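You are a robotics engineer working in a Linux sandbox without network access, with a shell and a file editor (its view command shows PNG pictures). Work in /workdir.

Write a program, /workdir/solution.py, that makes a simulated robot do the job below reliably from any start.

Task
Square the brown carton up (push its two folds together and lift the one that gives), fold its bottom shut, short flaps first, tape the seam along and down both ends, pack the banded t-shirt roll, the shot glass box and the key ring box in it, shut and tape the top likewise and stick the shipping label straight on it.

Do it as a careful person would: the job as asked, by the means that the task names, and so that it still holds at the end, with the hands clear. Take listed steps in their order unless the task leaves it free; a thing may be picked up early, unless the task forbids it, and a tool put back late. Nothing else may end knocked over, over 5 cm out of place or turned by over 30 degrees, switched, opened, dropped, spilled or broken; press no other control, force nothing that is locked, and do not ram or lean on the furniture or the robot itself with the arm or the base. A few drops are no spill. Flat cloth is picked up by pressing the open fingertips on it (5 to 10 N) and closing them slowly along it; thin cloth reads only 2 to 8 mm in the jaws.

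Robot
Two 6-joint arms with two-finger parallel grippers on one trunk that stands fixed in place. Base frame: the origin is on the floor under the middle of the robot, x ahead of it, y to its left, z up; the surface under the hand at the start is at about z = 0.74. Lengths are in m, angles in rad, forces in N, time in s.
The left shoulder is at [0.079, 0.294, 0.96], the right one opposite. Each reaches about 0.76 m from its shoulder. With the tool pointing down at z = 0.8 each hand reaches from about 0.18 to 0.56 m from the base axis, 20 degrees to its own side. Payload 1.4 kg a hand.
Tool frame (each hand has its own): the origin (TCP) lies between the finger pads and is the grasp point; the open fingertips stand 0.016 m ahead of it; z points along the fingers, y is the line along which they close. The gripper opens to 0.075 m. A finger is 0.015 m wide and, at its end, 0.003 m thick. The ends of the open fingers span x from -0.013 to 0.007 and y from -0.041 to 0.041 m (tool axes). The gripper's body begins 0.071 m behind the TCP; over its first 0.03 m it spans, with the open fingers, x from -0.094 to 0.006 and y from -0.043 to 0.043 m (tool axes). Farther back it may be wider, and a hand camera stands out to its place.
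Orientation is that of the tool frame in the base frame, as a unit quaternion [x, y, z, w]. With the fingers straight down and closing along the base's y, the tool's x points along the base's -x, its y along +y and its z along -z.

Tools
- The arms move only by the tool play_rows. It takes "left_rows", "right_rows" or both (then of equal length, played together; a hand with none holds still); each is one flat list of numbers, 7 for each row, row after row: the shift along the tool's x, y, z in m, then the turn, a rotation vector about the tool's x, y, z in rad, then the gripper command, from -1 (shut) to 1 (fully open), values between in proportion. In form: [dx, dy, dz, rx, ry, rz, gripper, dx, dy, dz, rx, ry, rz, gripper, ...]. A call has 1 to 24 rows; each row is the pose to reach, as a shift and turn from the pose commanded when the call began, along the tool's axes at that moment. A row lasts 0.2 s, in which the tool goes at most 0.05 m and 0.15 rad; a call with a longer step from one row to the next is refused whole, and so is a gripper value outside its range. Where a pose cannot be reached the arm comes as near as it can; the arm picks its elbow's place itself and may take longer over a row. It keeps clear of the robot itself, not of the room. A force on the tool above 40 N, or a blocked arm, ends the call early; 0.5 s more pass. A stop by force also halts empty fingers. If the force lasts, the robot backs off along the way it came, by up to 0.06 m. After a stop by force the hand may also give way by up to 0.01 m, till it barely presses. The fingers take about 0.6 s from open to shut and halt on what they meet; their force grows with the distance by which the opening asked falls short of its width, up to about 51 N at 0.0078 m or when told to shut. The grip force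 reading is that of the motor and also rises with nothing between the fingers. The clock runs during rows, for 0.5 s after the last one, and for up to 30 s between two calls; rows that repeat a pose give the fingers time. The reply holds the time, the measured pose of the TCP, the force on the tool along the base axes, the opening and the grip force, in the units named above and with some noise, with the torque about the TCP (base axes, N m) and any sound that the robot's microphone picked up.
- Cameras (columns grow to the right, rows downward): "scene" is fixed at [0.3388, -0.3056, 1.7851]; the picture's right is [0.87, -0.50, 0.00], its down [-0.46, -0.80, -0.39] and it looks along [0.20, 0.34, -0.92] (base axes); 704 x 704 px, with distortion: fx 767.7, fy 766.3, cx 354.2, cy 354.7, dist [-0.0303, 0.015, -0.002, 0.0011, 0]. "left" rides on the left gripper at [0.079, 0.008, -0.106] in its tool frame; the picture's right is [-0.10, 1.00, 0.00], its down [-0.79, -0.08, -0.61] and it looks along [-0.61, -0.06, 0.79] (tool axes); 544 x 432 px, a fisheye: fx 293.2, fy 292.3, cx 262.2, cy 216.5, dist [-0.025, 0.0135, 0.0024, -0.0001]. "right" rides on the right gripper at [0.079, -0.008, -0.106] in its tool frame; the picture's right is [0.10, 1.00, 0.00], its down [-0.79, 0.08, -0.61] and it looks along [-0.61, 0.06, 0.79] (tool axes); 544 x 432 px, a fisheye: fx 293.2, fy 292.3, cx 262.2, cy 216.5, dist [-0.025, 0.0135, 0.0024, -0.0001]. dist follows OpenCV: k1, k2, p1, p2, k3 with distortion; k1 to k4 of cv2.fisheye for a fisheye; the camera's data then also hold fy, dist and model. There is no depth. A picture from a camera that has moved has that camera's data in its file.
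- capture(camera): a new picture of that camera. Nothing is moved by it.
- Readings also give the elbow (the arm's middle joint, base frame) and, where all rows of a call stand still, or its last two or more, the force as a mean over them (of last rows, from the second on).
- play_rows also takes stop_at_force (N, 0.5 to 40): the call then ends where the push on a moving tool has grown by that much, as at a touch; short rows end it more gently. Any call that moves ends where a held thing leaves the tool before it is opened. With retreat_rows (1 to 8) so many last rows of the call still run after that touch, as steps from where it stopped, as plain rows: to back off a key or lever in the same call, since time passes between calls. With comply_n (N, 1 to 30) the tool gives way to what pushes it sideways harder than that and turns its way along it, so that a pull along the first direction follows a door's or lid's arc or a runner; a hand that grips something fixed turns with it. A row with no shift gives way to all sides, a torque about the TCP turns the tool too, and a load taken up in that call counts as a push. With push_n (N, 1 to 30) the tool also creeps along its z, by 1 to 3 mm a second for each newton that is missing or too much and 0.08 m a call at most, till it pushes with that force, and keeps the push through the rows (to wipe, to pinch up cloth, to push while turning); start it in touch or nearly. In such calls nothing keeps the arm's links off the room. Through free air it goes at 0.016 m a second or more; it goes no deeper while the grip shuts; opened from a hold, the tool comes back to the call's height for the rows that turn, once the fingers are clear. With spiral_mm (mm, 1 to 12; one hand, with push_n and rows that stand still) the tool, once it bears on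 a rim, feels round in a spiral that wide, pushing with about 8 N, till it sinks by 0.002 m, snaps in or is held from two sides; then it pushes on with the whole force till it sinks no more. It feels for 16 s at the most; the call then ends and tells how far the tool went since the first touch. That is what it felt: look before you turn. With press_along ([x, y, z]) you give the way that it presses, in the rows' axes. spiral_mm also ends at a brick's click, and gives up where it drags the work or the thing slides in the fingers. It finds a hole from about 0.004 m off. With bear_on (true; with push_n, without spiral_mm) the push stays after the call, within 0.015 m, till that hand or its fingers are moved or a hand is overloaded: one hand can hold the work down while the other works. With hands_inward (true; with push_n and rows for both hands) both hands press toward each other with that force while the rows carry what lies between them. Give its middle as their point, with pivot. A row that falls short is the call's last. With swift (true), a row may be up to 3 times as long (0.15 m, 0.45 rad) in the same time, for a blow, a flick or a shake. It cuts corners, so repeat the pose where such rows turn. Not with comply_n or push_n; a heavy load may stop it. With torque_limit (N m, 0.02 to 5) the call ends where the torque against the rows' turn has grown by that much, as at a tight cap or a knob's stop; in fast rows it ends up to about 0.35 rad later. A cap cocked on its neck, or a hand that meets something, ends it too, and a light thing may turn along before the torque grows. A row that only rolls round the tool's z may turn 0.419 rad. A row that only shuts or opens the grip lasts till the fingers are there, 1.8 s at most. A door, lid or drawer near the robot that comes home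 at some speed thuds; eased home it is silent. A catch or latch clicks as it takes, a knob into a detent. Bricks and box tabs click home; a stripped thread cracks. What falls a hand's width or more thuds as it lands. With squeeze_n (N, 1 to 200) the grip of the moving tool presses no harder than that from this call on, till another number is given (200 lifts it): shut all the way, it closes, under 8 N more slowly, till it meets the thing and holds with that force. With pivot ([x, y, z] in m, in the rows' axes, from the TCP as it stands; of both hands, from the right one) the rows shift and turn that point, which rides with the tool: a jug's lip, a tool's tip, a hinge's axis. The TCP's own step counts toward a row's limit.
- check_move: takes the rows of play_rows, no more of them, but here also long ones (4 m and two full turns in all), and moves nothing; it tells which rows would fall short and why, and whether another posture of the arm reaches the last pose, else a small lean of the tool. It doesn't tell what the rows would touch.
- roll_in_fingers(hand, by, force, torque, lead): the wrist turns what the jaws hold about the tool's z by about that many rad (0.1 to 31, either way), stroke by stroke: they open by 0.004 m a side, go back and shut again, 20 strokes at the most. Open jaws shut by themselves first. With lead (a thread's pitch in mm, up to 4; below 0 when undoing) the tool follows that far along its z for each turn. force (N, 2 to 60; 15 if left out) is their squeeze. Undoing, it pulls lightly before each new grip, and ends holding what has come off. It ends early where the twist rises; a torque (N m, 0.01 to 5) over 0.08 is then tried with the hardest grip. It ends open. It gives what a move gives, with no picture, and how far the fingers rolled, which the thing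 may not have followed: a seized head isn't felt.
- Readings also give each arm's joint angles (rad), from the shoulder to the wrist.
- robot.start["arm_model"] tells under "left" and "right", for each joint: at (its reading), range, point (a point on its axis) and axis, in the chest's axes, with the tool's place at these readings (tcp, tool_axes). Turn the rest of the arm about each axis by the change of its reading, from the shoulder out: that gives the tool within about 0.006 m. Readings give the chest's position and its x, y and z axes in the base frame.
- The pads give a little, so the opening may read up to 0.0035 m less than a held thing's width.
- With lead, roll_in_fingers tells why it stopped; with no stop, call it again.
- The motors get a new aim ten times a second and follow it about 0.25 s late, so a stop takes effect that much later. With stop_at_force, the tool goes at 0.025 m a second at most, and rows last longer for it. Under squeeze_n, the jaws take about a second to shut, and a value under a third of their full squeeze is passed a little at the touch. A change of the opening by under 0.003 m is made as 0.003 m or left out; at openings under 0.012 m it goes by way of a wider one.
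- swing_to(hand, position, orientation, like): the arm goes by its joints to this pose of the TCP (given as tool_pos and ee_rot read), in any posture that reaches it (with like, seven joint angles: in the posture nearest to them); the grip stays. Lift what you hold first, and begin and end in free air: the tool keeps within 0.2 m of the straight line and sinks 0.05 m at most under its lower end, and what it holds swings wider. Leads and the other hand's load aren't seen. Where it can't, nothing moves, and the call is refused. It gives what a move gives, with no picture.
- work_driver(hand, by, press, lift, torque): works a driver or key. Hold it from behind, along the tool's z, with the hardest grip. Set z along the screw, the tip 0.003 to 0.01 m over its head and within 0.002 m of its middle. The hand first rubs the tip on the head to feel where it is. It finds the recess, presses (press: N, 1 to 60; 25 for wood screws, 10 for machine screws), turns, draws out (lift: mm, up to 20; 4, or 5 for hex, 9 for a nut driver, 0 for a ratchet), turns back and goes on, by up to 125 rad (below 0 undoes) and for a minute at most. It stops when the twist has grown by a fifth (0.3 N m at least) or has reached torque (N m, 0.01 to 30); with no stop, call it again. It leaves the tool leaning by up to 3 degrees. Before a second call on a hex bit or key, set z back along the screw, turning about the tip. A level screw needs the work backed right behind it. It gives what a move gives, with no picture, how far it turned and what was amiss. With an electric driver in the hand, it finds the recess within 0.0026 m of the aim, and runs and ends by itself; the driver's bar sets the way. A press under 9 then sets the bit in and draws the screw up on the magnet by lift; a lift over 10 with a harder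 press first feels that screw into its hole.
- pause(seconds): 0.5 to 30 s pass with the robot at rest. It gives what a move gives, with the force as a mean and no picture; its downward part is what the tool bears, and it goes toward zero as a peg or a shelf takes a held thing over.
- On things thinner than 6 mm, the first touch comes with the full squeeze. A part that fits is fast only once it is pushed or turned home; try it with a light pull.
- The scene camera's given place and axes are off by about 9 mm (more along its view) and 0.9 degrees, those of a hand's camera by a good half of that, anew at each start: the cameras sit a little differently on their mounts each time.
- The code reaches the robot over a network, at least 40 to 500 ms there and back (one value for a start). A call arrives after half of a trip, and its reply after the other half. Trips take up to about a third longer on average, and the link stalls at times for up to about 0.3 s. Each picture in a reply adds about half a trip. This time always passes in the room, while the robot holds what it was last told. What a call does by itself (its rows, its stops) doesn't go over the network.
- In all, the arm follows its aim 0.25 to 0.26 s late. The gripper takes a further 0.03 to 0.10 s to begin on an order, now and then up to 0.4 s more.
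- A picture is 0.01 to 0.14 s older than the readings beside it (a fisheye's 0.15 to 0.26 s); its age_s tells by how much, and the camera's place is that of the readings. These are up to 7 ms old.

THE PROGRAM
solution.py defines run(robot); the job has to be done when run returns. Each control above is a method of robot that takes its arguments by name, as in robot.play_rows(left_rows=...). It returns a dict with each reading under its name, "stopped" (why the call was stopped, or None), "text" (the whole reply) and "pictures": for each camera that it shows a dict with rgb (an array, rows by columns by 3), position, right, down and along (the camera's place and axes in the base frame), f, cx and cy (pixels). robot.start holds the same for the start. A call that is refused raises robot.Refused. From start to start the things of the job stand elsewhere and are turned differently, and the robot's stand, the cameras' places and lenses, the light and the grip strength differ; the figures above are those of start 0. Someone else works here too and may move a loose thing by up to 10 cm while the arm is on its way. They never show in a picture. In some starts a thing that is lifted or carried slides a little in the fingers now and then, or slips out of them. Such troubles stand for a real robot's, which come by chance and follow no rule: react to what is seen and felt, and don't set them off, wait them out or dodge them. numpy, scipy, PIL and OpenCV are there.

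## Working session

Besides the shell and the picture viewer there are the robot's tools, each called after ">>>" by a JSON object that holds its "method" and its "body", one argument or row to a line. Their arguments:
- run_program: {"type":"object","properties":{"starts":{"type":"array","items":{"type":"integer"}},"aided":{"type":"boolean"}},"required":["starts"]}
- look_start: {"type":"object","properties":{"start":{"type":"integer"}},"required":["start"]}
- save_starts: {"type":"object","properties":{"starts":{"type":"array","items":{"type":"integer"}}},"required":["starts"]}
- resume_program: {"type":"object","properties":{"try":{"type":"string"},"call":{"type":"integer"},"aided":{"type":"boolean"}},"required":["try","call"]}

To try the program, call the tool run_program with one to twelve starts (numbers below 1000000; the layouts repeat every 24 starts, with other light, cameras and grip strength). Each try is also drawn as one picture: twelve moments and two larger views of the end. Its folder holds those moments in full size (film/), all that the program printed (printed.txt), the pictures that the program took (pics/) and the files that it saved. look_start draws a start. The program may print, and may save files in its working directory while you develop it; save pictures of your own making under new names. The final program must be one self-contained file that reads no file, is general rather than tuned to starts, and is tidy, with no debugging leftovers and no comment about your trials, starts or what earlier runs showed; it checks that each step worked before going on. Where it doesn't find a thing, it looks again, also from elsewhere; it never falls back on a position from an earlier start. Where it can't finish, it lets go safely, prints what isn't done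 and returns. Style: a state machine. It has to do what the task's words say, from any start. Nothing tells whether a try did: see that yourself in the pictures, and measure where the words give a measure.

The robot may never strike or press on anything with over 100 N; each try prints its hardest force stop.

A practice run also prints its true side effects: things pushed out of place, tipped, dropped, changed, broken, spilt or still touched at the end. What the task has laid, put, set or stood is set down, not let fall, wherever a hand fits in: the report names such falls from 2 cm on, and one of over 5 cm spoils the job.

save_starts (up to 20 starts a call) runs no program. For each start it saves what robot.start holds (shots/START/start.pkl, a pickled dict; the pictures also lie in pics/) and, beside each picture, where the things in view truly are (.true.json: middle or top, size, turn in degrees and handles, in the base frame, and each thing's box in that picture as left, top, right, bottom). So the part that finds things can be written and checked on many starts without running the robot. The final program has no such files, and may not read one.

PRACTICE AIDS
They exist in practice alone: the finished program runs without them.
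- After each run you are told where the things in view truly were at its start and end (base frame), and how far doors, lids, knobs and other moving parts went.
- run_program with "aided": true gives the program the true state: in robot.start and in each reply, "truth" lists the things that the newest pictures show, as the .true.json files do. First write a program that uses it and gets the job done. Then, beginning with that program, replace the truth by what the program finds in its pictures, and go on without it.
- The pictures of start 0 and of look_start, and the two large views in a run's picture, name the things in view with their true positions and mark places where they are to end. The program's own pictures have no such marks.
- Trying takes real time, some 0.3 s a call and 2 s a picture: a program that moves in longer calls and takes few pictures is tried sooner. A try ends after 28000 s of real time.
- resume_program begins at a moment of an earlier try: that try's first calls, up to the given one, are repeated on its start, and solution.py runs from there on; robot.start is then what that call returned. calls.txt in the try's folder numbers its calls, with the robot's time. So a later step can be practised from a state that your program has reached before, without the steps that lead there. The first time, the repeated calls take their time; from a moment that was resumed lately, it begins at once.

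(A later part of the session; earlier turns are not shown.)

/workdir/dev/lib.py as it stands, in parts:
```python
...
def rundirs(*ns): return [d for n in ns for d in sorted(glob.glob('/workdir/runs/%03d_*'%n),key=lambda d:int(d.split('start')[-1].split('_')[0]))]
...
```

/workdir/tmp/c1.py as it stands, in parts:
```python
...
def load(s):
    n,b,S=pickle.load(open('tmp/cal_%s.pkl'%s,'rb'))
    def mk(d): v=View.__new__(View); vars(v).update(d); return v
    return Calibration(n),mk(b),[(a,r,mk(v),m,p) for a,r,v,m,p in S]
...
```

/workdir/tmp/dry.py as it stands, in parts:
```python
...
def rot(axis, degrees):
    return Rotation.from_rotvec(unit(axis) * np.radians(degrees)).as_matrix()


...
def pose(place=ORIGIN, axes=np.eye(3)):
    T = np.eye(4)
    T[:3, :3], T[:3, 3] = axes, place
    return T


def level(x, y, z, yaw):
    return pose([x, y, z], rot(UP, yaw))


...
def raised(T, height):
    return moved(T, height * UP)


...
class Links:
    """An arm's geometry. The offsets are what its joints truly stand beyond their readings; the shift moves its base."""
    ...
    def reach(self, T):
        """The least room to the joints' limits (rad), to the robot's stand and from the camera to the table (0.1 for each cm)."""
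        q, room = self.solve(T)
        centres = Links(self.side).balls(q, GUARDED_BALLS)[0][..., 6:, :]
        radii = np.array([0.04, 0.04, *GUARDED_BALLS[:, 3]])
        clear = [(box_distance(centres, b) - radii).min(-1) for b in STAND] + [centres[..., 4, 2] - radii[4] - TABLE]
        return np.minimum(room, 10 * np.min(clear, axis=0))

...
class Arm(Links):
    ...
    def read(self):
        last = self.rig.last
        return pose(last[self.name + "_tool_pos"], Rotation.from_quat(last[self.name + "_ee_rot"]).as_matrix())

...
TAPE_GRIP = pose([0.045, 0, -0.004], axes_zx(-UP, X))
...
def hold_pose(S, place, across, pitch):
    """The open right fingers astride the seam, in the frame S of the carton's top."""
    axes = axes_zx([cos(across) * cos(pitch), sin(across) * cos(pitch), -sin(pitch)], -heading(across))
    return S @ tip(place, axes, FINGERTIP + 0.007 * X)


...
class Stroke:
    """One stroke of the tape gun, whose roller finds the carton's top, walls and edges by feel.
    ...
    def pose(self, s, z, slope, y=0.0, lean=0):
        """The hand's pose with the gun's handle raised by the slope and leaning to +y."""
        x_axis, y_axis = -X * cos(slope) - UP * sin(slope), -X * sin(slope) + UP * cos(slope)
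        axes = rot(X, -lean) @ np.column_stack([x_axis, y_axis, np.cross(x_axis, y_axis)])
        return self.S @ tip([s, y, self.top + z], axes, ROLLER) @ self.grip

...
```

```bash
cd /workdir; grep -h "gun_grip" runs/11[36]_*/log.txt | awk '{print $NF}' | tr -d ']' | sort -n | awk '{a[NR]=$1} END{for(i=1;i<=NR;i+=int(NR/12)) printf "%s ",a[i]; print ""}'; for d in runs/116_*; do echo $d $(grep -m1 calibration $d/log.txt | cut -c1-150) $(grep -m1 gun_grip $d/log.txt | cut -d: -f2); done; cat src/6_calibration.py
```

```text
-22.6 -15.9 -13.1 -9.7 -8.5 -6.8 -6.1 -4.5 -2.7 -1.4  0.7 3.1 
runs/116_start111 calibration 12 96 [2.084 4.704] [array([-0.5, 1. , -0.1, -5.4, -2.8, 2.1]), array([-0.3, 0.4, -0.4, 1. , -0.2, -3.4])] roller off [ 3.6 -2.8 -17.2]
runs/116_start113 calibration 12 89 [1.971 5.132] [array([-0. , 0.7, -0.2, 4. , -0.1, 2.1]), array([ 0.2, 0.6, -0.2, -1. , 1. , 1.9])] roller off [ 1. -1.1 -6.1]
runs/116_start114 calibration 12 88 [1.466 3.569] [array([ 0.1, 0.5, 0. , 3.3, -0.4, -3.1]), array([ 0.2, 0.4, 0.3, 2. , 0.1, -1.8])] roller off [ 2.2 -0.8 -8.5]
runs/116_start115 calibration 12 92 [1.593 3.977] [array([ 0.3, 0.7, -0.1, 1.2, 1.4, -3.2]), array([ 0.4, 0.4, -0.2, 1.3, 0.5, 1.8])] roller off [ 2.3 -0.9 -6.1]
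runs/116_start116 calibration 12 102 [1.764 3.937] [array([ 0.5, 0.6, -0.2, -1.2, 2. , -4.5]), array([-0.2, 0.5, -0.1, 0.6, -0.6, 2. ])] roller off [ 0.8 -0.4 1.8]
runs/116_start117 calibration 12 105 [1.726 4.079] [array([ 0.1, 0.7, -0.4, -0.5, 0.5, 0.4]), array([-0.3, 0.4, -0.4, 3.3, -2.3, -1.6])] roller off [ 0.7 -0.5 -6.3]
runs/116_start118 calibration 12 99 [1.506 3.704] [array([ 0.2, 0.5, -0.4, -3.9, 0.9, 0.4]), array([ 0.1, 0.6, -0. , -1.9, -0. , 2.6])] roller off [1.4 0. 0. ]
runs/116_start119 calibration 12 107 [1.417 3.315] [array([-0.4, 0.7, -0.2, 2.3, -2.6, 0.3]), array([ 0.1, 0.6, -0.1, -3.1, 0.2, 2. ])] roller off [ 1.2 -0.1 -9.8]
runs/116_start120 calibration 12 101 [1.71 5.519] [array([ 0.3, 0.5, -0.4, 0.1, 0.4, 1.7]), array([ 0.1, 0.5, 0. , -1.4, -0.4, 0.5])] roller off [ 0.3 -2.7 -2. ]
runs/116_start121 calibration 12 110 [1.829 4.88 ] [array([ 0. , 0.6, -0.2, 3.6, -0.7, -1.9]), array([-0.1, 0.7, 0.5, 2.3, -1.1, -0.6])] roller off [ 0.7 -0.3 -3. ]
runs/116_start122 calibration 12 96 [1.823 3.656] [array([ 0.3, 0.4, 0.1, 4.2, -1. , -0.4]), array([-0.2, 0.3, -0.3, -3.3, -0.5, 4. ])] roller off [-1.2 -2.5 -2. ]
runs/116_start247 calibration 10 89 [1.486 3.252] [array([0. , 0.7, 0. , 3.6, 0.9, 2.9]), array([ 0.1, 0.4, -0.1, 0.5, 0.4, -1.5])] roller off [ 1.4 -1.9 -18.4]
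# ------------------------------------------------------------------------------------------------------- calibration

# Patches that are easy to know again, as (x, y, height, half length, half width) in mm in the thing's frame.
LANDMARKS = {"t-shirt roll": [(0, 0, 39, 32, 15)], "shot glass box": [(0, 0, 45, 42, 20)], "key ring box": [(0, 0, 26, 43, 22)],
             GUN: [(127, 27, 55, 44, 44)], LABEL: [(-22, 0, 75, 30, 46), (38, 0, 75, 30, 46)],
             CARTON: [(x, y, z, 28, 28) for x, z in ((180, 4), (30, 12), (-180, 8)) for y in (-115, 115)]}


def landmarks(view, places):
    """The patches that a view shows on the things, each as its middle and its look about that middle."""
    marks = []
    for name, T in places.items():
        for x, y, z, half_length, half_width in np.array(LANDMARKS[name]) / 1000:
            middle = np.array([*apply(T, [x, y, 0])[:2], TABLE + z])
            points = middle + grid(np.arange(-half_length, half_length, 0.003), np.arange(-half_width, half_width, 0.003), [0]) @ T[:3, :3].T
            if view.shows(points).all():
                marks.append((middle, Look(points - middle * [1, 1, 0], view.sample(view.tones, points))))
    return marks


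def track(view, middle, look, span):
    """The pixel where a landmark shows, up to `span` from where it should."""
    def likeness(spots):
        return look.likeness(view, placed(look.points, spots))

    spots = grid(*[c + np.arange(-span, span + 0.001, 0.004) for c in middle[:2]], [0])
    if view.outside(middle, 10) or (view.eye - middle) @ UP < 0.4 * np.linalg.norm(view.eye - middle):
        return None
    spot, score = polish(likeness, spots[np.argmax(likeness(spots))], (0.002, 0.002, 3), 3)
    if score > 0.6 and view.shows(placed(look.points, spot[None])).mean() > 0.95:
        return view.project([*spot[:2], middle[2]])
    return None


class Calibration:
    """How the cameras sit on their mounts and how far the arms are from their readings. Each of its numbers counts in
    units of the error that is to be expected."""

    SCENE = np.array([0.009, 0.009, 0.014, 0.013, 0.013, 0.013])
    MOUNT = np.array([0.004, 0.004, 0.004, 0.006, 0.006, 0.006])
    JOINTS, SAG = np.radians([0.4, 0.4, 0.4, 3.5, 0.5, 3.5]), np.radians([0, 0.6, 0.1, 0, -0.6, 0])
    BASE = 0.0015

    def __init__(self, numbers=np.zeros(36)):
        def nudge(change):
            return pose(change[:3], Rotation.from_rotvec(change[3:]).as_matrix())

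        self.numbers, self.scene, self.mounts, self.links = numbers, nudge(self.SCENE * numbers[:6]), {}, {}
        for side, own in ((1.0, numbers[6:21]), (-1.0, numbers[21:])):
            # However the joints are off, the tool is about where it is read while it points down ahead of its shoulder.
            home, offsets = pose([0.35, 0.3 * side, 0.85], DOWN), self.SAG + self.JOINTS * own[6:12]
            shift = home[:3, 3] - Links(side, offsets).true_pose(home)[:3, 3] + self.BASE * own[12:]
            self.mounts[side], self.links[side] = nudge(self.MOUNT * own[:6]), Links(side, offsets, shift)

    def correct(self, view, side=None, read=None):
        """Sets a view's pose; for a hand's camera it takes the arm's side and the tool's pose as read."""
        if side is None:
            view.pose = view.given @ self.scene
        else:
            view.pose = self.links[side].true_pose(read) @ inv(read) @ view.given @ self.mounts[side]
        return view

    def place(self, scene, seen):
        """Where a point of known height lies that the scene camera, taken as given, puts at `seen`."""
        camera = scene.given @ self.scene
        ray = camera[:3, :3] @ apply(inv(scene.given), seen)
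        return camera[:3, 3] + ray * (seen[2] - camera[2, 3]) / ray[2]

    def misses(self, scene, sightings):
        """By how much the landmarks are missed in the hands' cameras, at their distance."""
        misses = []
        for side, read, view, marks, pixels in sightings:
            points = np.array([self.place(scene, mark) for mark in marks])
            self.correct(view, side, read)
            misses.append((view.project(points) - pixels) / view.focal * np.linalg.norm(points - view.eye, axis=1, keepdims=True))
        return np.vstack(misses)

    def fitted(self, scene, sightings, noise):
        def residuals(numbers):
            off = Calibration(numbers).misses(scene, sightings) / noise
            square = (off ** 2).sum(1, keepdims=True) + 1e-9
            return np.concatenate([(off * np.sqrt(6 * np.log1p(square / 6) / square)).ravel(), numbers])

        return Calibration(least_squares(residuals, self.numbers, max_nfev=30).x)


def calibrated(scene, marks, hand_views):
    """Fits the calibration to the landmarks, which it looks for ever closer in the views from the hands."""
    fit = Calibration()
    for span, noise in ((0.06, 0.005), (0.016, 0.002)):
        sightings = []
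        for side, read, view in hand_views:
            found = [(middle, track(fit.correct(view, side, read), fit.place(scene, middle), look, span)) for middle, look in marks]
            found = [pair for pair in found if pair[1] is not None]
            if found:
                sightings.append((side, read, view, *zip(*found)))
        if min(sum(sighting[0] == side for sighting in sightings) for side in (1, -1)) < 5:
            raise Trouble("the hands' cameras do not find the landmarks")
        fit = fit.fitted(scene, sightings, noise)
    misses = np.linalg.norm(fit.misses(scene, sightings), axis=1)
    note("calibration", len(marks), len(misses), np.percentile(1000 * misses, [50, 90]), [np.degrees(l.offsets).round(1) for l in fit.links.values()])
    if np.median(misses) > 0.004:
        raise Trouble("the cameras and the arms do not agree")
    return fit


class Eyes:
    """The three cameras, brought into line with the arms."""

    def __init__(self, rig):
        self.rig, self.calibration, self.last = rig, Calibration(), View(rig.last["pictures"]["scene"])

    def scene(self):
        centres, radii = zip(*[arm.shape() for arm in self.rig.arms])
        self.last = self.calibration.correct(View(self.rig.picture("scene"), (np.vstack(centres), np.hstack(radii) + 0.008)))
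        return self.last

    def hand(self, arm):
        picture = self.rig.picture(arm.name)
        centres, radii = zip([part[8:22] for part in arm.shape()], arm.other.shape())
        return self.calibration.correct(View(picture, (np.vstack(centres), np.hstack(radii))), arm.side, arm.read)

    def hidden(self, points, arm, T=None):
        """The share of the points that an arm hides from the scene camera."""
        centres, radii = arm.shape(T)
        return self.last.hidden(points, (centres, radii + 0.008)).mean()
```

```bash
cd /workdir; cat > tmp/t2.py <<'E'
import glob,re
def nums(s): return [float(x) for x in re.findall(r'-?\d+\.?\d*',s)]
rows=[]
for d in sorted(glob.glob('/workdir/runs/11[236]_*')):
    L=open(d+'/log.txt').read().split('\n'); cur=None
    for l in L:
        if l.startswith('== tape'): cur=dict(d=d[-12:].replace('_start',':').strip('/'),g=[],edge=[],roller=[]); rows.append(cur)
        elif l.startswith('=='): cur=None
        if cur is None: continue
        if 'gun_grip' in l: cur['g'].append(nums(l.split('off')[1]))
        if l.startswith('top '): cur['top']=1000*float(l.split()[1])
        if 'check wall' in l and 'true roller' in l: cur['tw']=nums(l.split('true roller')[1]); cur['z']=nums(l.split(' c ')[1])[2]; cur['c']=nums(l.split(' c ')[1])[:4]
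        if 'check top' in l and 'true roller' in l: cur['tt']=nums(l.split('true roller')[1])
        if l.startswith('roller'): cur['roller'].append(nums(l))
        if l.startswith('  edge'): cur['edge'].append(nums(l))
        if 'TROUBLE' in l: cur['T']='TROUBLE'
for end in (0,1):
  for r in rows:
    if 'tw' in r and 'tt' in r and (r['z']<0.8)==end:
        print('%-8s'%r['d'],'top %4.1f'%r['top'],'gx %4.1f %4.1f %4.1f gz %5.1f'%(r['g'][0][0],r['g'][1][0],r['g'][2][0] if len(r['g'])>2 else 0,r['g'][1][2]),'wall z %3.0f true %3.0f y %3.0f'%(r['roller'][0][1],r['tw'][2],r['tw'][1]),'| top z %4.1f true %2.0f'%(r['roller'][1][1],r['tt'][2]),'edge',[tuple(round(x) for x in e) for e in r['edge']],r.get('T',''))
  print()
E
python3 tmp/t2.py | cut -c1-130
```

```text
112:100  top -1.0 gx  1.3  1.1  0.5 gz  -4.5 wall z -44 true -47 y   6 | top z 11.8 true 12 edge [(27, 13)] 
112:101  top -3.7 gx -0.1 -0.4 -0.9 gz  -7.2 wall z -44 true -46 y   2 | top z 10.7 true 13 edge [(27, 12)] 
112:102  top  0.8 gx  1.1  0.3  0.8 gz  -1.9 wall z -43 true -46 y   4 | top z 12.0 true 13 edge [(29, 13)] 
112:103  top -3.1 gx -1.7 -1.6 -1.7 gz  -5.2 wall z -47 true -49 y   7 | top z 11.9 true 12 edge [(24, 13)] 
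112:21   top -2.3 gx -0.6 -0.9 -0.8 gz  -3.5 wall z -41 true -44 y   3 | top z 11.9 true 13 edge [(28, 13)] 
112:210  top  0.4 gx  4.3  4.8  4.4 gz  -5.8 wall z -44 true -47 y  -2 | top z 11.4 true 13 edge [(26, 12)] 
112:218  top -0.5 gx  2.8  3.0  2.6 gz  -7.5 wall z -44 true -46 y   1 | top z 11.4 true 12 edge [(24, 12)] 
112:220  top  4.8 gx  4.8  7.1  7.4 gz  -4.3 wall z -44 true -43 y   1 | top z  8.3 true 13 edge [(26, 9)] TROUBLE
112:220  top  3.5 gx  3.6  3.1  3.4 gz  -3.9 wall z -42 true -44 y   1 | top z 11.9 true 13 edge [(30, 13)] 
112:23   top -0.5 gx  3.2  3.1  3.1 gz  -9.3 wall z -45 true -49 y   6 | top z 12.0 true 13 edge [(26, 13)] 
112:251  top -0.3 gx  5.0  5.4  4.9 gz   3.7 wall z -45 true -46 y  -1 | top z 11.2 true 12 edge [(28, 12)] 
112:256  top  1.5 gx  2.8  3.3  3.2 gz   1.1 wall z -43 true -44 y  -2 | top z 12.1 true 12 edge [(30, 13)] 
113:100  top -1.3 gx  0.2  0.1 -0.2 gz   2.3 wall z -43 true -45 y   0 | top z 11.8 true 13 edge [(29, 12)] 
113:102  top -1.1 gx  1.0  1.0  0.3 gz   2.7 wall z -41 true -44 y  -2 | top z 12.1 true 13 edge [(27, 13)] 
113:104  top -3.3 gx -2.0 -1.4 -1.9 gz   0.7 wall z -42 true -45 y   5 | top z 11.7 true 13 edge [(29, 13)] 
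113:105  top -3.5 gx -0.9 -0.8 -0.9 gz  -3.2 wall z -43 true -45 y   5 | top z 11.8 true 12 edge [(29, 12)] 
113:106  top -0.4 gx  1.3  1.4  0.9 gz  -9.7 wall z -42 true -45 y   5 | top z 12.4 true 13 edge [(27, 13)] 
113:107  top  0.3 gx  0.6 -0.3  0.7 gz   1.9 wall z -43 true -45 y  -3 | top z 12.1 true 13 edge [(28, 13)] 
113:108  top  1.7 gx  3.3  3.7  3.6 gz  -6.1 wall z -46 true -48 y   1 | top z 11.1 true 13 edge [(29, 12)] 
113:109  top -1.8 gx  3.2  3.0  2.8 gz  -7.4 wall z -44 true -47 y   5 | top z 12.7 true 13 edge [(28, 13)] 
113:110  top -1.5 gx  1.0  1.1  1.4 gz  -6.1 wall z -43 true -46 y   3 | top z 11.7 true 13 edge [(28, 13)] 
113:112  top -0.1 gx  1.7  2.0  1.4 gz  -5.1 wall z -43 true -45 y   2 | top z 11.9 true 12 edge [(28, 13)] 
116:111  top -0.8 gx  3.6  4.1  3.1 gz -17.2 wall z -42 true -45 y   8 | top z 12.5 true 14 edge [(30, 12)] TROUBLE
116:111  top  0.1 gx  4.0  4.4  4.3 gz -16.1 wall z -40 true -42 y   8 | top z 12.0 true 13 edge [(28, 12)] TROUBLE
116:111  top  0.8 gx  7.7  8.9  8.2 gz -21.1 wall z -44 true -46 y  12 | top z 12.2 true 13 edge [(30, 13)] TROUBLE
116:111  top -0.7 gx  5.3  5.6  4.9 gz -13.5 wall z -42 true -45 y   8 | top z 12.5 true 13 edge [(28, 13)] TROUBLE
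116:113  top -1.4 gx  1.0  0.3  0.3 gz  -6.5 wall z -45 true -48 y  -1 | top z 12.1 true 12 edge [(28, 13)] 
116:114  top -1.4 gx  2.2  2.2  2.0 gz  -9.1 wall z -45 true -48 y   1 | top z 11.5 true 12 edge [(24, 13)] 
116:115  top -1.0 gx  2.3  2.2  2.2 gz  -8.2 wall z -46 true -49 y   3 | top z 11.6 true 12 edge [(26, 12)] 
116:116  top -0.5 gx  0.8 -0.1  0.6 gz   3.3 wall z -43 true -45 y  -0 | top z 12.2 true 13 edge [(27, 13)] 
116:117  top -1.7 gx  0.7  1.0  0.9 gz  -6.4 wall z -44 true -48 y   1 | top z 11.8 true 13 edge [(26, 13)] 
116:118  top -0.7 gx  1.4  1.4  1.2 gz  -1.2 wall z -42 true -45 y   5 | top z 11.8 true 13 edge [(27, 13)] 
116:119  top  0.0 gx  1.2  0.2  0.7 gz -12.8 wall z -46 true -48 y  11 | top z 11.5 true 13 edge [(28, 12)] 
116:120  top -2.1 gx  0.3 -0.1 -0.5 gz  -4.1 wall z -44 true -48 y   0 | top z 11.8 true 13 edge [(26, 13)] 
116:121  top -3.8 gx  0.7  0.8  0.5 gz  -2.4 wall z -47 true -51 y   6 | top z 12.1 true 12 edge [(26, 13)] 
116:122  top -2.9 gx -1.2 -0.8 -0.8 gz  -1.8 wall z -45 true -48 y   4 | top z 11.3 true 12 edge [(27, 13)] 
116:247  top -1.3 gx  1.4  1.2  1.2 gz -18.5 wall z -44 true -47 y  13 | top z 11.8 true 13 edge [(28, 11)] 

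112:100  top -2.5 gx  1.4  2.0  1.3 gz  -3.4 wall z -44 true -45 y   6 | top z 11.9 true 12 edge [(28, 12)] 
112:101  top -4.5 gx  0.7  1.1  1.1 gz  -5.2 wall z -46 true -48 y   5 | top z 11.0 true 12 edge [(27, 12)] 
112:103  top -3.1 gx -0.1  0.5  0.1 gz  -1.6 wall z -46 true -48 y   8 | top z 11.8 true 12 edge [(24, 13)] 
112:21   top -3.2 gx  0.9  0.5  1.2 gz   8.8 wall z -41 true -43 y  -6 | top z 11.8 true 12 edge [(26, 12)] 
112:210  top -5.6 gx  2.8  3.1  2.9 gz  -9.3 wall z -47 true -49 y   9 | top z 11.7 true 13 edge [(29, 12)] 
112:218  top -0.5 gx  4.3  4.6  4.3 gz  -1.3 wall z -48 true -50 y   5 | top z 11.2 true 12 edge [(23, 12)] 
112:220  top  0.1 gx  2.3  2.6  2.4 gz  -2.8 wall z -45 true -47 y   1 | top z 11.8 true 12 edge [(30, 13)] 
112:23   top -3.0 gx  4.9  4.8  4.3 gz -13.8 wall z -46 true -48 y  10 | top z 12.2 true 13 edge [(29, 12)] 
112:251  top -2.6 gx  5.1  5.3  4.9 gz   2.1 wall z -42 true -43 y   2 | top z 11.3 true 12 edge [(27, 12)] 
112:256  top -1.0 gx  3.9  3.7  3.5 gz   0.9 wall z -44 true -46 y   1 | top z 11.8 true 12 edge [(28, 13)] 
113:100  top -2.0 gx  2.0  1.7  2.1 gz  -0.3 wall z -42 true -45 y   3 | top z 11.9 true 13 edge [(28, 12)] 
113:102  top -0.8 gx  1.9  2.1  1.3 gz   3.5 wall z -44 true -45 y  -2 | top z 10.0 true 13 edge [(28, 10)] 
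113:104  top -3.4 gx -2.1 -1.7 -2.0 gz   4.7 wall z -42 true -44 y   2 | top z 11.6 true 12 edge [(28, 12)] 
113:105  top -5.5 gx -0.3 -0.3 -0.7 gz   1.0 wall z -43 true -45 y   7 | top z 11.5 true 13 edge [(29, 13)] 
113:106  top -0.2 gx  2.5  2.4  2.2 gz  -7.6 wall z -45 true -48 y   1 | top z 12.1 true 13 edge [(27, 13)] 
113:107  top  4.0 gx  5.4  5.7  6.0 gz  -4.1 wall z -44 true -46 y   4 | top z 12.0 true 13 edge [(28, 13)] 
113:108  top -3.6 gx  1.3  2.7  1.9 gz -11.0 wall z -46 true -48 y   6 | top z 11.5 true 13 edge [(28, 12)] 
113:109  top -3.5 gx  2.3  2.4  2.0 gz  -9.2 wall z -42 true -44 y   5 | top z 11.8 true 13 edge [(30, 12)] 
113:110  top -4.1 gx  0.6  1.7  0.9 gz  -6.0 wall z -43 true -45 y   0 | top z 11.6 true 12 edge [(30, 12)] 
113:112  top -3.0 gx  0.7  0.5  0.7 gz  -9.0 wall z -44 true -47 y   2 | top z 11.6 true 13 edge [(29, 12)] 
116:113  top -2.3 gx  1.5  7.2  0.0 gz  -6.0 wall z -48 true -58 y  10 | top z 18.1 true 13 edge [(-4, -44), (28, 19)] TROUBLE
116:113  top -1.2 gx  2.6  2.4  1.8 gz -10.2 wall z -46 true -46 y   5 | top z  9.7 true 13 edge [(26, 10)] 
116:114  top -3.5 gx  2.7  2.9  2.6 gz  -7.5 wall z -45 true -48 y   0 | top z 11.9 true 12 edge [(25, 12)] 
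116:115  top -4.8 gx  6.7  6.8  6.9 gz -13.4 wall z -45 true -48 y   6 | top z 11.6 true 13 edge [(27, 12)] 
116:116  top -3.8 gx -0.2 -0.3 -0.5 gz  -1.4 wall z -43 true -45 y   6 | top z 11.6 true 13 edge [(30, 12)] 
116:117  top -2.8 gx  1.9  1.7  1.3 gz  -8.1 wall z -45 true -48 y   0 | top z 12.3 true 13 edge [(28, 13)] 
116:118  top -3.9 gx  0.6  0.9  0.2 gz  -2.0 wall z -43 true -45 y   7 | top z 11.7 true 12 edge [(29, 13)] 
116:119  top -3.0 gx  4.1  3.9  0.0 gz -12.5 wall z -44 true -52 y   9 | top z 19.0 true 12 edge [(-3, -43), (21, 20)] TROUBLE
116:119  top -2.8 gx  2.9  3.2  2.9 gz -13.3 wall z -45 true -47 y  10 | top z 12.0 true 12 edge [(26, 12)] 
116:120  top -3.0 gx  0.9  1.3  1.0 gz  -6.2 wall z -44 true -46 y   2 | top z 11.8 true 13 edge [(28, 12)] 
116:121  top -6.0 gx -0.1  0.3  0.1 gz  -2.9 wall z -46 true -48 y   6 | top z 11.8 true 12 edge [(26, 13)] 
116:122  top -3.7 gx -0.1  0.7  0.3 gz  -3.9 wall z -47 true -49 y   6 | top z 11.3 true 12 edge [(24, 12)] 
116:247  top -3.2 gx  3.7  3.4  3.2 gz -15.3 wall z -42 true -44 y  10 | top z 11.6 true 13 edge [(27, 11)] 
```

```bash
cd /workdir; cat > tmp/t3.py <<'E'
exec(open('/workdir/dev/lib.py').read())
import types
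cks=[]
for d in rundirs(112,113,116):
    f=sorted(glob.glob(d+'/ck_*_survey.pkl'))
    if f: 
        a=pickle.load(open(f[0],'rb'))['arms']; cks.append((d[-3:],[Links(x['side'],x['offsets'],x['base']-np.array([0.06,0.3*x['side'],0.96])) for x in a]))
def stroke(S,gz=-0.007):
    st=Stroke.__new__(Stroke); st.S=S; st.top=0; st.grip=raised(TAPE_GRIP,0.004)@pose(axes=rot(X,0)); 
    return st
near_=[*Stroke.WAY_IN,(-0.141,-0.044,94,-0.004,5),(-0.11,-0.036,94,-0.004,5),(-0.1,0.017,94,0,5),(-0.06,0.0125,98),(0,0.0125,90)]
far_=[(0.06,0.017,50),(0.125,0.02,42),(0.125,-0.04,42),(0.16,-0.03,55),(0.15,0.05,60)]
def margins(L,R,x,y,yaw,z):
    S=level(x,y,z,yaw); st=stroke(S)
    n=L.reach(np.array([st.pose(*p) for p in near_])); f=L.reach(np.array([st.pose(*p) for p in far_]))
    h=R.reach(np.array([hold_pose(S,[-0.055,-0.005,0],45,55),hold_pose(S,[-0.07,-0.10,0.03],55,45),hold_pose(S,[0.067-0.029,0.0,0],55,42)]))
    return n.min(),f.min(),h.min(),n.argmin(),f.argmin()
for z in (0.918,0.846):
    print('z',z)
    for x,y,yaw in [(0.43,0.012,23),(0.42,0.012,23),(0.41,0.012,23),(0.40,0.012,23),(0.42,0.012,27),(0.41,0.012,27),(0.42,0.03,23),(0.41,0.03,23),(0.41,0.03,27),(0.42,-0.005,27),(0.41,0.03,19),(0.445,0.012,20)]:
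        M=np.array([margins(L,R,x,y,yaw,z) for _,(L,R) in cks])
        print((x,y,yaw),'near min %.2f med %.2f'%(M[:,0].min(),np.median(M[:,0])),'far min %.2f med %.2f'%(M[:,1].min(),np.median(M[:,1])),'hold %.2f'%M[:,2].min(),np.bincount(M[:,3].astype(int)),np.bincount(M[:,4].astype(int)))
E
python3 tmp/t3.py; grep -n "TAPE_SPOT" src/*.py | cut -c1-170; sed -n '/^def gun_grip/,/^def /p' src/5_eyes.py
```

```text
z 0.918
(0.43, 0.012, 23) near min 0.24 med 0.38 far min 0.07 med 0.28 hold 0.76 [ 0  0  0 25 11] [ 0 36]
(0.42, 0.012, 23) near min 0.17 med 0.31 far min 0.18 med 0.39 hold 0.77 [ 0  0  0 31  5] [ 0 36]
(0.41, 0.012, 23) near min 0.10 med 0.23 far min 0.29 med 0.41 hold 0.79 [ 0  0  0 36] [ 0 36]
(0.4, 0.012, 23) near min 0.03 med 0.16 far min 0.37 med 0.41 hold 0.80 [ 0  0  0 36] [ 0 36]
(0.42, 0.012, 27) near min 0.15 med 0.28 far min 0.40 med 0.46 hold 0.69 [ 0  0  0 36] [ 0 36]
(0.41, 0.012, 27) near min 0.08 med 0.21 far min 0.42 med 0.46 hold 0.70 [ 0  0  0 36] [ 0 36]
(0.42, 0.03, 23) near min 0.14 med 0.28 far min 0.19 med 0.37 hold 0.81 [ 0  0  0 31  5] [ 0 36]
(0.41, 0.03, 23) near min 0.08 med 0.20 far min 0.30 med 0.38 hold 0.82 [ 0  0  0 36] [ 0 36]
(0.41, 0.03, 27) near min 0.05 med 0.18 far min 0.38 med 0.43 hold 0.74 [ 0  0  0 36] [ 0 36]
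(0.42, -0.005, 27) near min 0.17 med 0.30 far min 0.39 med 0.49 hold 0.65 [ 0  0  0 36] [ 0 36]
(0.41, 0.03, 19) near min 0.12 med 0.25 far min 0.09 med 0.31 hold 0.90 [ 0  0  0 28  8] [ 0 36]
(0.445, 0.012, 20) near min 0.37 med 0.39 far min -0.27 med -0.05 hold 0.80 [ 0  0  0  3 33] [ 0 36]
z 0.846
(0.43, 0.012, 23) near min 0.12 med 0.17 far min 0.27 med 0.41 hold 0.85 [ 0  0  0  0 36] [ 0 36]
(0.42, 0.012, 23) near min 0.12 med 0.17 far min 0.37 med 0.41 hold 0.86 [ 0  0  0  0 36] [ 0 36]
(0.41, 0.012, 23) near min 0.10 med 0.17 far min 0.37 med 0.42 hold 0.86 [ 0  0  0 12 24] [ 0 36]
(0.4, 0.012, 23) near min 0.04 med 0.16 far min 0.37 med 0.42 hold 0.85 [ 0  0  0 24 12] [ 0 36]
(0.42, 0.012, 27) near min 0.13 med 0.18 far min 0.42 med 0.46 hold 0.82 [ 0  0  0  0 36] [ 0 36]
(0.41, 0.012, 27) near min 0.08 med 0.18 far min 0.42 med 0.46 hold 0.82 [ 0  0  0 14 22] [ 0 36]
(0.42, 0.03, 23) near min 0.13 med 0.16 far min 0.34 med 0.38 hold 0.88 [ 0  0  0  0 36] [ 0 36]
(0.41, 0.03, 23) near min 0.08 med 0.14 far min 0.34 med 0.38 hold 0.88 [ 0  0  0 13 23] [ 0 36]
(0.41, 0.03, 27) near min 0.06 med 0.17 far min 0.38 med 0.43 hold 0.84 [ 0  0  0 17 19] [ 0 36]
(0.42, -0.005, 27) near min 0.13 med 0.19 far min 0.45 med 0.49 hold 0.80 [ 0  0  0  0 36] [ 0 36]
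(0.41, 0.03, 19) near min 0.03 med 0.10 far min 0.29 med 0.33 hold 0.83 [ 0  0  0  0 36] [ 0 36]
(0.445, 0.012, 20) near min 0.12 med 0.17 far min -0.08 med 0.15 hold 0.88 [ 0  0  0  0 36] [ 0 36]
src/8_job.py:7:LATCH_SPOT, TAPE_SPOT, PACK_SPOT = (0.37, 0.06, 73), (0.43, 0.012, 23), (0.35, 0.025, 2)
src/8_job.py:9:CARTON_AREA = [box(level(x, y, TABLE, yaw), [-0.11, -0.08, 0], [0.11, 0.08, 0.25]) for x, y, yaw in (LATCH_SPOT, TAPE_SPOT, PACK_SPOT)]
src/8_job.py:637:        if not self.at_spot(TAPE_SPOT):
src/8_job.py:638:            self.fold(self.right, 3, TAPE_SPOT)
src/8_job.py:640:            self.fold(self.right, 3, TAPE_SPOT, 77 if self.to_pack else 65)
def gun_grip(view, tool):
    """The grip on the gun, which may have slid and turned between the pads, from the amber roll under the hand's camera."""
    gun, ring = tool @ inv(TAPE_GRIP), np.array([heading(a) for a in range(0, 360, 6)])

    def slip(x, y, turn):
        return pose(TAPE_GRIP[:3, 3] + [x, y, 0], rot(Y, turn)) @ pose(-TAPE_GRIP[:3, 3])

    def contrast(slips, width):
        circles = ROLL_TOP + ring[:, None] * np.array([[0.0535 - width], [0.0535 + width]])
        points = np.array([apply(gun @ slip(*numbers), circles) for numbers in slips])
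        step, shown = np.diff(view.sample(view.tones, points), axis=-2)[..., 0, :], ~view.outside(points, 12).any(-1)
        return (np.clip(np.abs(step[..., 0]) - step[..., 2], -0.3, 0.6) * shown).sum(-1) / (shown.sum(-1) + 3)

    slips = grid(np.linspace(-0.018, 0.018, 13), (-0.002, 0.001), range(-15, 16, 3))
    best = slips[np.argmax(contrast(slips, 0.002))]
    for width in (0.001, 0.0005, 0.00025):
        best = polish(lambda tries: contrast(tries, width), best, (width, width, 1000 * width), 3)[0]
    if contrast([best], 0.001)[0] < 0.36:
        raise Trouble("the tape gun does not sit in the hand as it should")
    return inv(slip(*best)) @ TAPE_GRIP


def clutter_map(views, boxes):
```

```bash
cd /workdir; grep -h "check wall" runs/11[236]_*/log.txt | sed 's/.* c \[//; s/\] yaw/ /; s/ up.*//' | awk '{k=($3<0.8)?"top":"bot"; n[k]++; x[k]+=$1; y[k]+=$2; w[k]+=$4; xx[k]+=$1*$1; yy[k]+=$2*$2; ww[k]+=$4*$4; if($4<mn[k]||!mn[k])mn[k]=$4; if($4>mx[k])mx[k]=$4} END{for(k in n) print k,n[k],x[k]/n[k],sqrt(xx[k]/n[k]-(x[k]/n[k])^2),y[k]/n[k],sqrt(yy[k]/n[k]-(y[k]/n[k])^2),w[k]/n[k],sqrt(ww[k]/n[k]-(w[k]/n[k])^2),mn[k],mx[k]}'
cat > tmp/t4.py <<'E'
import glob,re,collections,numpy as np
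src=open('/workdir/runs/116_start113/solution.py').read().split('\n')
D=collections.defaultdict(list)
for d in glob.glob('/workdir/runs/116_*'):
    for l in open(d+'/moves.txt'):
        m=re.match(r'#(\d+) (\w+) (\w+) (\w) .*miss (\d+)',l)
        if m and m[3]!='None': D[(int(m[3]),m[2],m[4])].append((int(m[5]),d[-3:]+':'+m[1]))
for k in sorted(D):
    v=sorted(D[k]); a=[x for x,_ in v]
    if a[-1]>=17: print(k,len(a),'med',np.median(a),'p90',np.percentile(a,90).round(),v[-2:],src[k[0]-1].strip()[:60])
E
python3 tmp/t4.py; grep -B6 -A3 "TROUBLE fold_short" runs/116_start247/log.txt | cut -c1-190
```

```text
bot 37 0.432865 0.00482764 0.0119189 0.0037588 23.4595 1.83074 19.0 25.8
top 33 0.430727 0.00408451 0.0168788 0.00209989 24.303 0.487097 23.4 25.9
(1646, 'calibrate', 'l') 109 med 2.0 p90 4.0 [(6, '116:14'), (231, '247:5')] self.travel(arm, T, 0.0, 0.015)
(1698, 'park', 'l') 9 med 2.0 p90 75.0 [(3, '247:126'), (365, '247:102')] place = self.find(name)
(1704, 'park', 'l') 45 med 3.0 p90 4.0 [(6, '247:135'), (35, '247:115')] self.set_down(arm, self.free_spot(name, spots, liked, arm, [
(1704, 'park', 'r') 121 med 3.0 p90 5.0 [(11, '115:100'), (213, '117:75')] self.set_down(arm, self.free_spot(name, spots, liked, arm, [
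(1773, 'place_flat', 'l') 113 med 4.0 p90 23.0 [(37, '114:121'), (40, '113:99')] self.slide_flat(FLATS[np.argmax([room - np.dot(apart(flat.fr
(1773, 'place_flat', 'r') 113 med 3.0 p90 8.0 [(30, '117:131'), (39, '117:132')] self.slide_flat(FLATS[np.argmax([room - np.dot(apart(flat.fr
(1781, 'prise', 'l') 14 med 3.0 p90 4.0 [(4, '247:184'), (374, '247:183')] self.travel(arm, raised(feel[arm], 0.025), jaws, 0.015)
(1800, 'prise', 'r') 12 med 18.5 p90 23.0 [(23, '118:114'), (26, '120:119')] right.move([spade(a) for a in range(2, 25, 2)])
(1804, 'prise', 'r') 12 med 27.0 p90 28.0 [(28, '120:120'), (29, '118:115')] right.move([spade(a) for a in range(26, 47, 2)], hold=2)
(1829, 'square_up', 'r') 24 med 73.0 p90 136.0 [(136, '119:138'), (136, '120:129')] right.move([spade(a) for a in np.linspace(risen, 140, 30)], 
(1834, 'square_up', 'l') 4 med 67.5 p90 164.0 [(132, '119:144'), (178, '247:208')] if abs(self.find_carton().shear) > 15:
(1856, 'stand_up', 'r') 36 med 3.0 p90 141.0 [(155, '114:165'), (428, '119:150')] self.travel(right, before, 0.06, 0.015)
(1969, 'fold_short', 'l') 453 med 3.0 p90 5.0 [(415, '247:488'), (421, '247:501')] self.fold(self.left, k, LATCH_SPOT, 50)
(2047, 'shut_long', 'r') 196 med 2.0 p90 4.0 [(43, '117:301'), (46, '120:246')] self.fold(self.right, 3, TAPE_SPOT, 77 if self.to_pack else 
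(2057, 'shut_long', 'l') 36 med 2.0 p90 4.0 [(336, '247:358'), (379, '247:568')] self.travel(left, moved(finger(carton.flaps[1] - 15), 0.01 *
(2062, 'shut_long', 'l') 42 med 8.0 p90 21.0 [(23, '113:492'), (24, '119:552')] self.rig.go({left: [finger(a) for (a, _), _ in steps], right
(2062, 'shut_long', 'r') 42 med 6.0 p90 42.0 [(44, '117:311'), (44, '120:256')] self.rig.go({left: [finger(a) for (a, _), _ in steps], right
(2065, 'shut_long', 'r') 28 med 11.0 p90 17.0 [(20, '113:495'), (21, '119:555')] self.rig.go({}, push={left: ORIGIN, right: -14 * UP})
(2068, 'shut_long', 'l') 36 med 2.0 p90 4.0 [(238, '247:577'), (245, '247:367')] S = raised(self.find_carton([left], find_held_shut).frame, H
(2078, 'tape', 'l') 142 med 3.0 p90 5.0 [(352, '247:371'), (396, '247:581')] self.pick_up(GUN, left, lambda place: TAPE_GRIP, [left])
(2082, 'tape', 'l') 142 med 6.0 p90 9.0 [(55, '119:524'), (56, '113:466')] stroke.up_near_end()
(2085, 'tape', 'l') 52 med 72.5 p90 141.0 [(142, '247:600'), (143, '111:403')] stroke.along_seam()
(2088, 'tape', 'l') 292 med 6.0 p90 16.0 [(50, '111:292'), (57, '111:354')] stroke.down_far_end()
(2090, 'tape', 'l') 6 med 15.5 p90 26.0 [(20, '111:419'), (32, '111:356')] stroke.withdraw()
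(2093, 'tape', 'l') 110 med 4.0 p90 10.0 [(17, '117:558'), (18, '117:557')] self.set_down(left, self.gun_stand)
(2094, 'tape', 'l') 4 med 117.5 p90 253.0 [(232, '247:413'), (262, '247:624')] carton = self.find_carton()
(2117, 'turn_over', 'l') 30 med 4.0 p90 145.0 [(162, '113:303'), (164, '117:366')] self.travel(arm, fingers(arm, first, 0.03), 0.0)
(2120, 'turn_over', 'l') 22 med 20.5 p90 28.0 [(29, '121:322'), (30, '122:331')] carry(SWING_WAY[:3], step=0.005, hold=10)
(2120, 'turn_over', 'r') 22 med 29.0 p90 45.0 [(46, '116:308'), (46, '120:316')] carry(SWING_WAY[:3], step=0.005, hold=10)
(2122, 'turn_over', 'l') 11 med 7.0 p90 16.0 [(16, '121:325'), (26, '122:334')] carry(SWING_WAY[3:], step=0.008)
(2122, 'turn_over', 'r') 11 med 23.0 p90 24.0 [(24, '118:299'), (29, '117:375')] carry(SWING_WAY[3:], step=0.008)
(2123, 'turn_over', 'r') 11 med 8.0 p90 21.0 [(21, '119:357'), (21, '247:428')] self.rig.go({}, push=dict.fromkeys(self.arms, ORIGIN))
(2245, 'wipe', 'l') 33 med 23.0 p90 25.0 [(26, '117:601'), (27, '118:525')] left.move([wiper_pose(S, s, y) for s in (0, 0.032, -0.032)],
  #262 scene find_carton c [0.366 0.058 0.865] yaw 67.4 up 1.00 shear 8 flaps [22. -1. 25. -0.] | off [ 3.3 -3.2 -1. ] 0.9 shear 1 flaps [-1. -0.  3.  1.] (12.1s)
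fold right 3 [ 0. 30.  1.]
  #273 scene find_carton c [0.378 0.062 0.865] yaw 72.9 up 1.00 shear 8 flaps [23. -0. 23. -0.] | off [ 1.9 -1.3 -1.3] 0.6 shear 1 flaps [ 1.  1.  1. -0.] (13.5s)
  check swept #279 c [0.378 0.064 0.866] yaw 71.9 up 1.00 shear 3 flaps [95. -2. 94. -2.] 
  #282 scene find_carton c [0.379 0.063 0.865] yaw 73.0 up 1.00 shear 6 flaps [72. -1.  3. -1.] | off [ 2.6 -1.1 -1.3] 0.7 shear 2 flaps [ 23.   0. -46.   0.] (13.3s)
  #284 scene find_carton c [0.379 0.063 0.865] yaw 72.9 up 1.00 shear 6 flaps [69. -1.  3. -2.] | off [ 2.5 -0.5 -1.1] 0.8 shear 2 flaps [ -3.   0. -46.  -0.] (15.3s)
** TROUBLE fold_short #284 a short flap has sprung back ['fold_short:1986']
== open_long #290 t=734
  #292 scene find_carton c [0.379 0.063 0.865] yaw 72.9 up 1.00 shear 6 flaps [69. -1.  3. -2.] | off [ 2.3 -0.4 -1.1] 0.8 shear 2 flaps [ -0.   0. -46.  -0.] (15.4s)
== close #292 t=736
  #293 scene find_carton c [0.379 0.063 0.865] yaw 72.8 up 1.00 shear 6 flaps [69. -1.  3. -2.] | off [ 2.3 -0.5 -1.1] 0.8 shear 2 flaps [  0.   0. -46.   0.] (15.2s)
  #294 scene find_carton c [0.379 0.063 0.865] yaw 72.9 up 1.00 shear 6 flaps [72. -1.  3. -1.] | off [ 2.6 -0.8 -1.1] 0.9 shear 2 flaps [  3.  -0. -46.   0.] (14.1s)
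== fold_short #294 t=736
fold left 2 [-0.03 10.    1.  ]
** TROUBLE fold_short #299 the flap is not in the jaws ['fold_short:1969', 'fold:1947']
== open_long #305 t=802
  #307 scene find_carton c [0.378 0.063 0.865] yaw 72.6 up 1.00 shear 5 flaps [69. -1. 51. -2.] | off [ 1.9 -0.2 -1.1] 0.6 shear 2 flaps [-3.  0.  2. -0.] (12.5s)
== close #307 t=807
```

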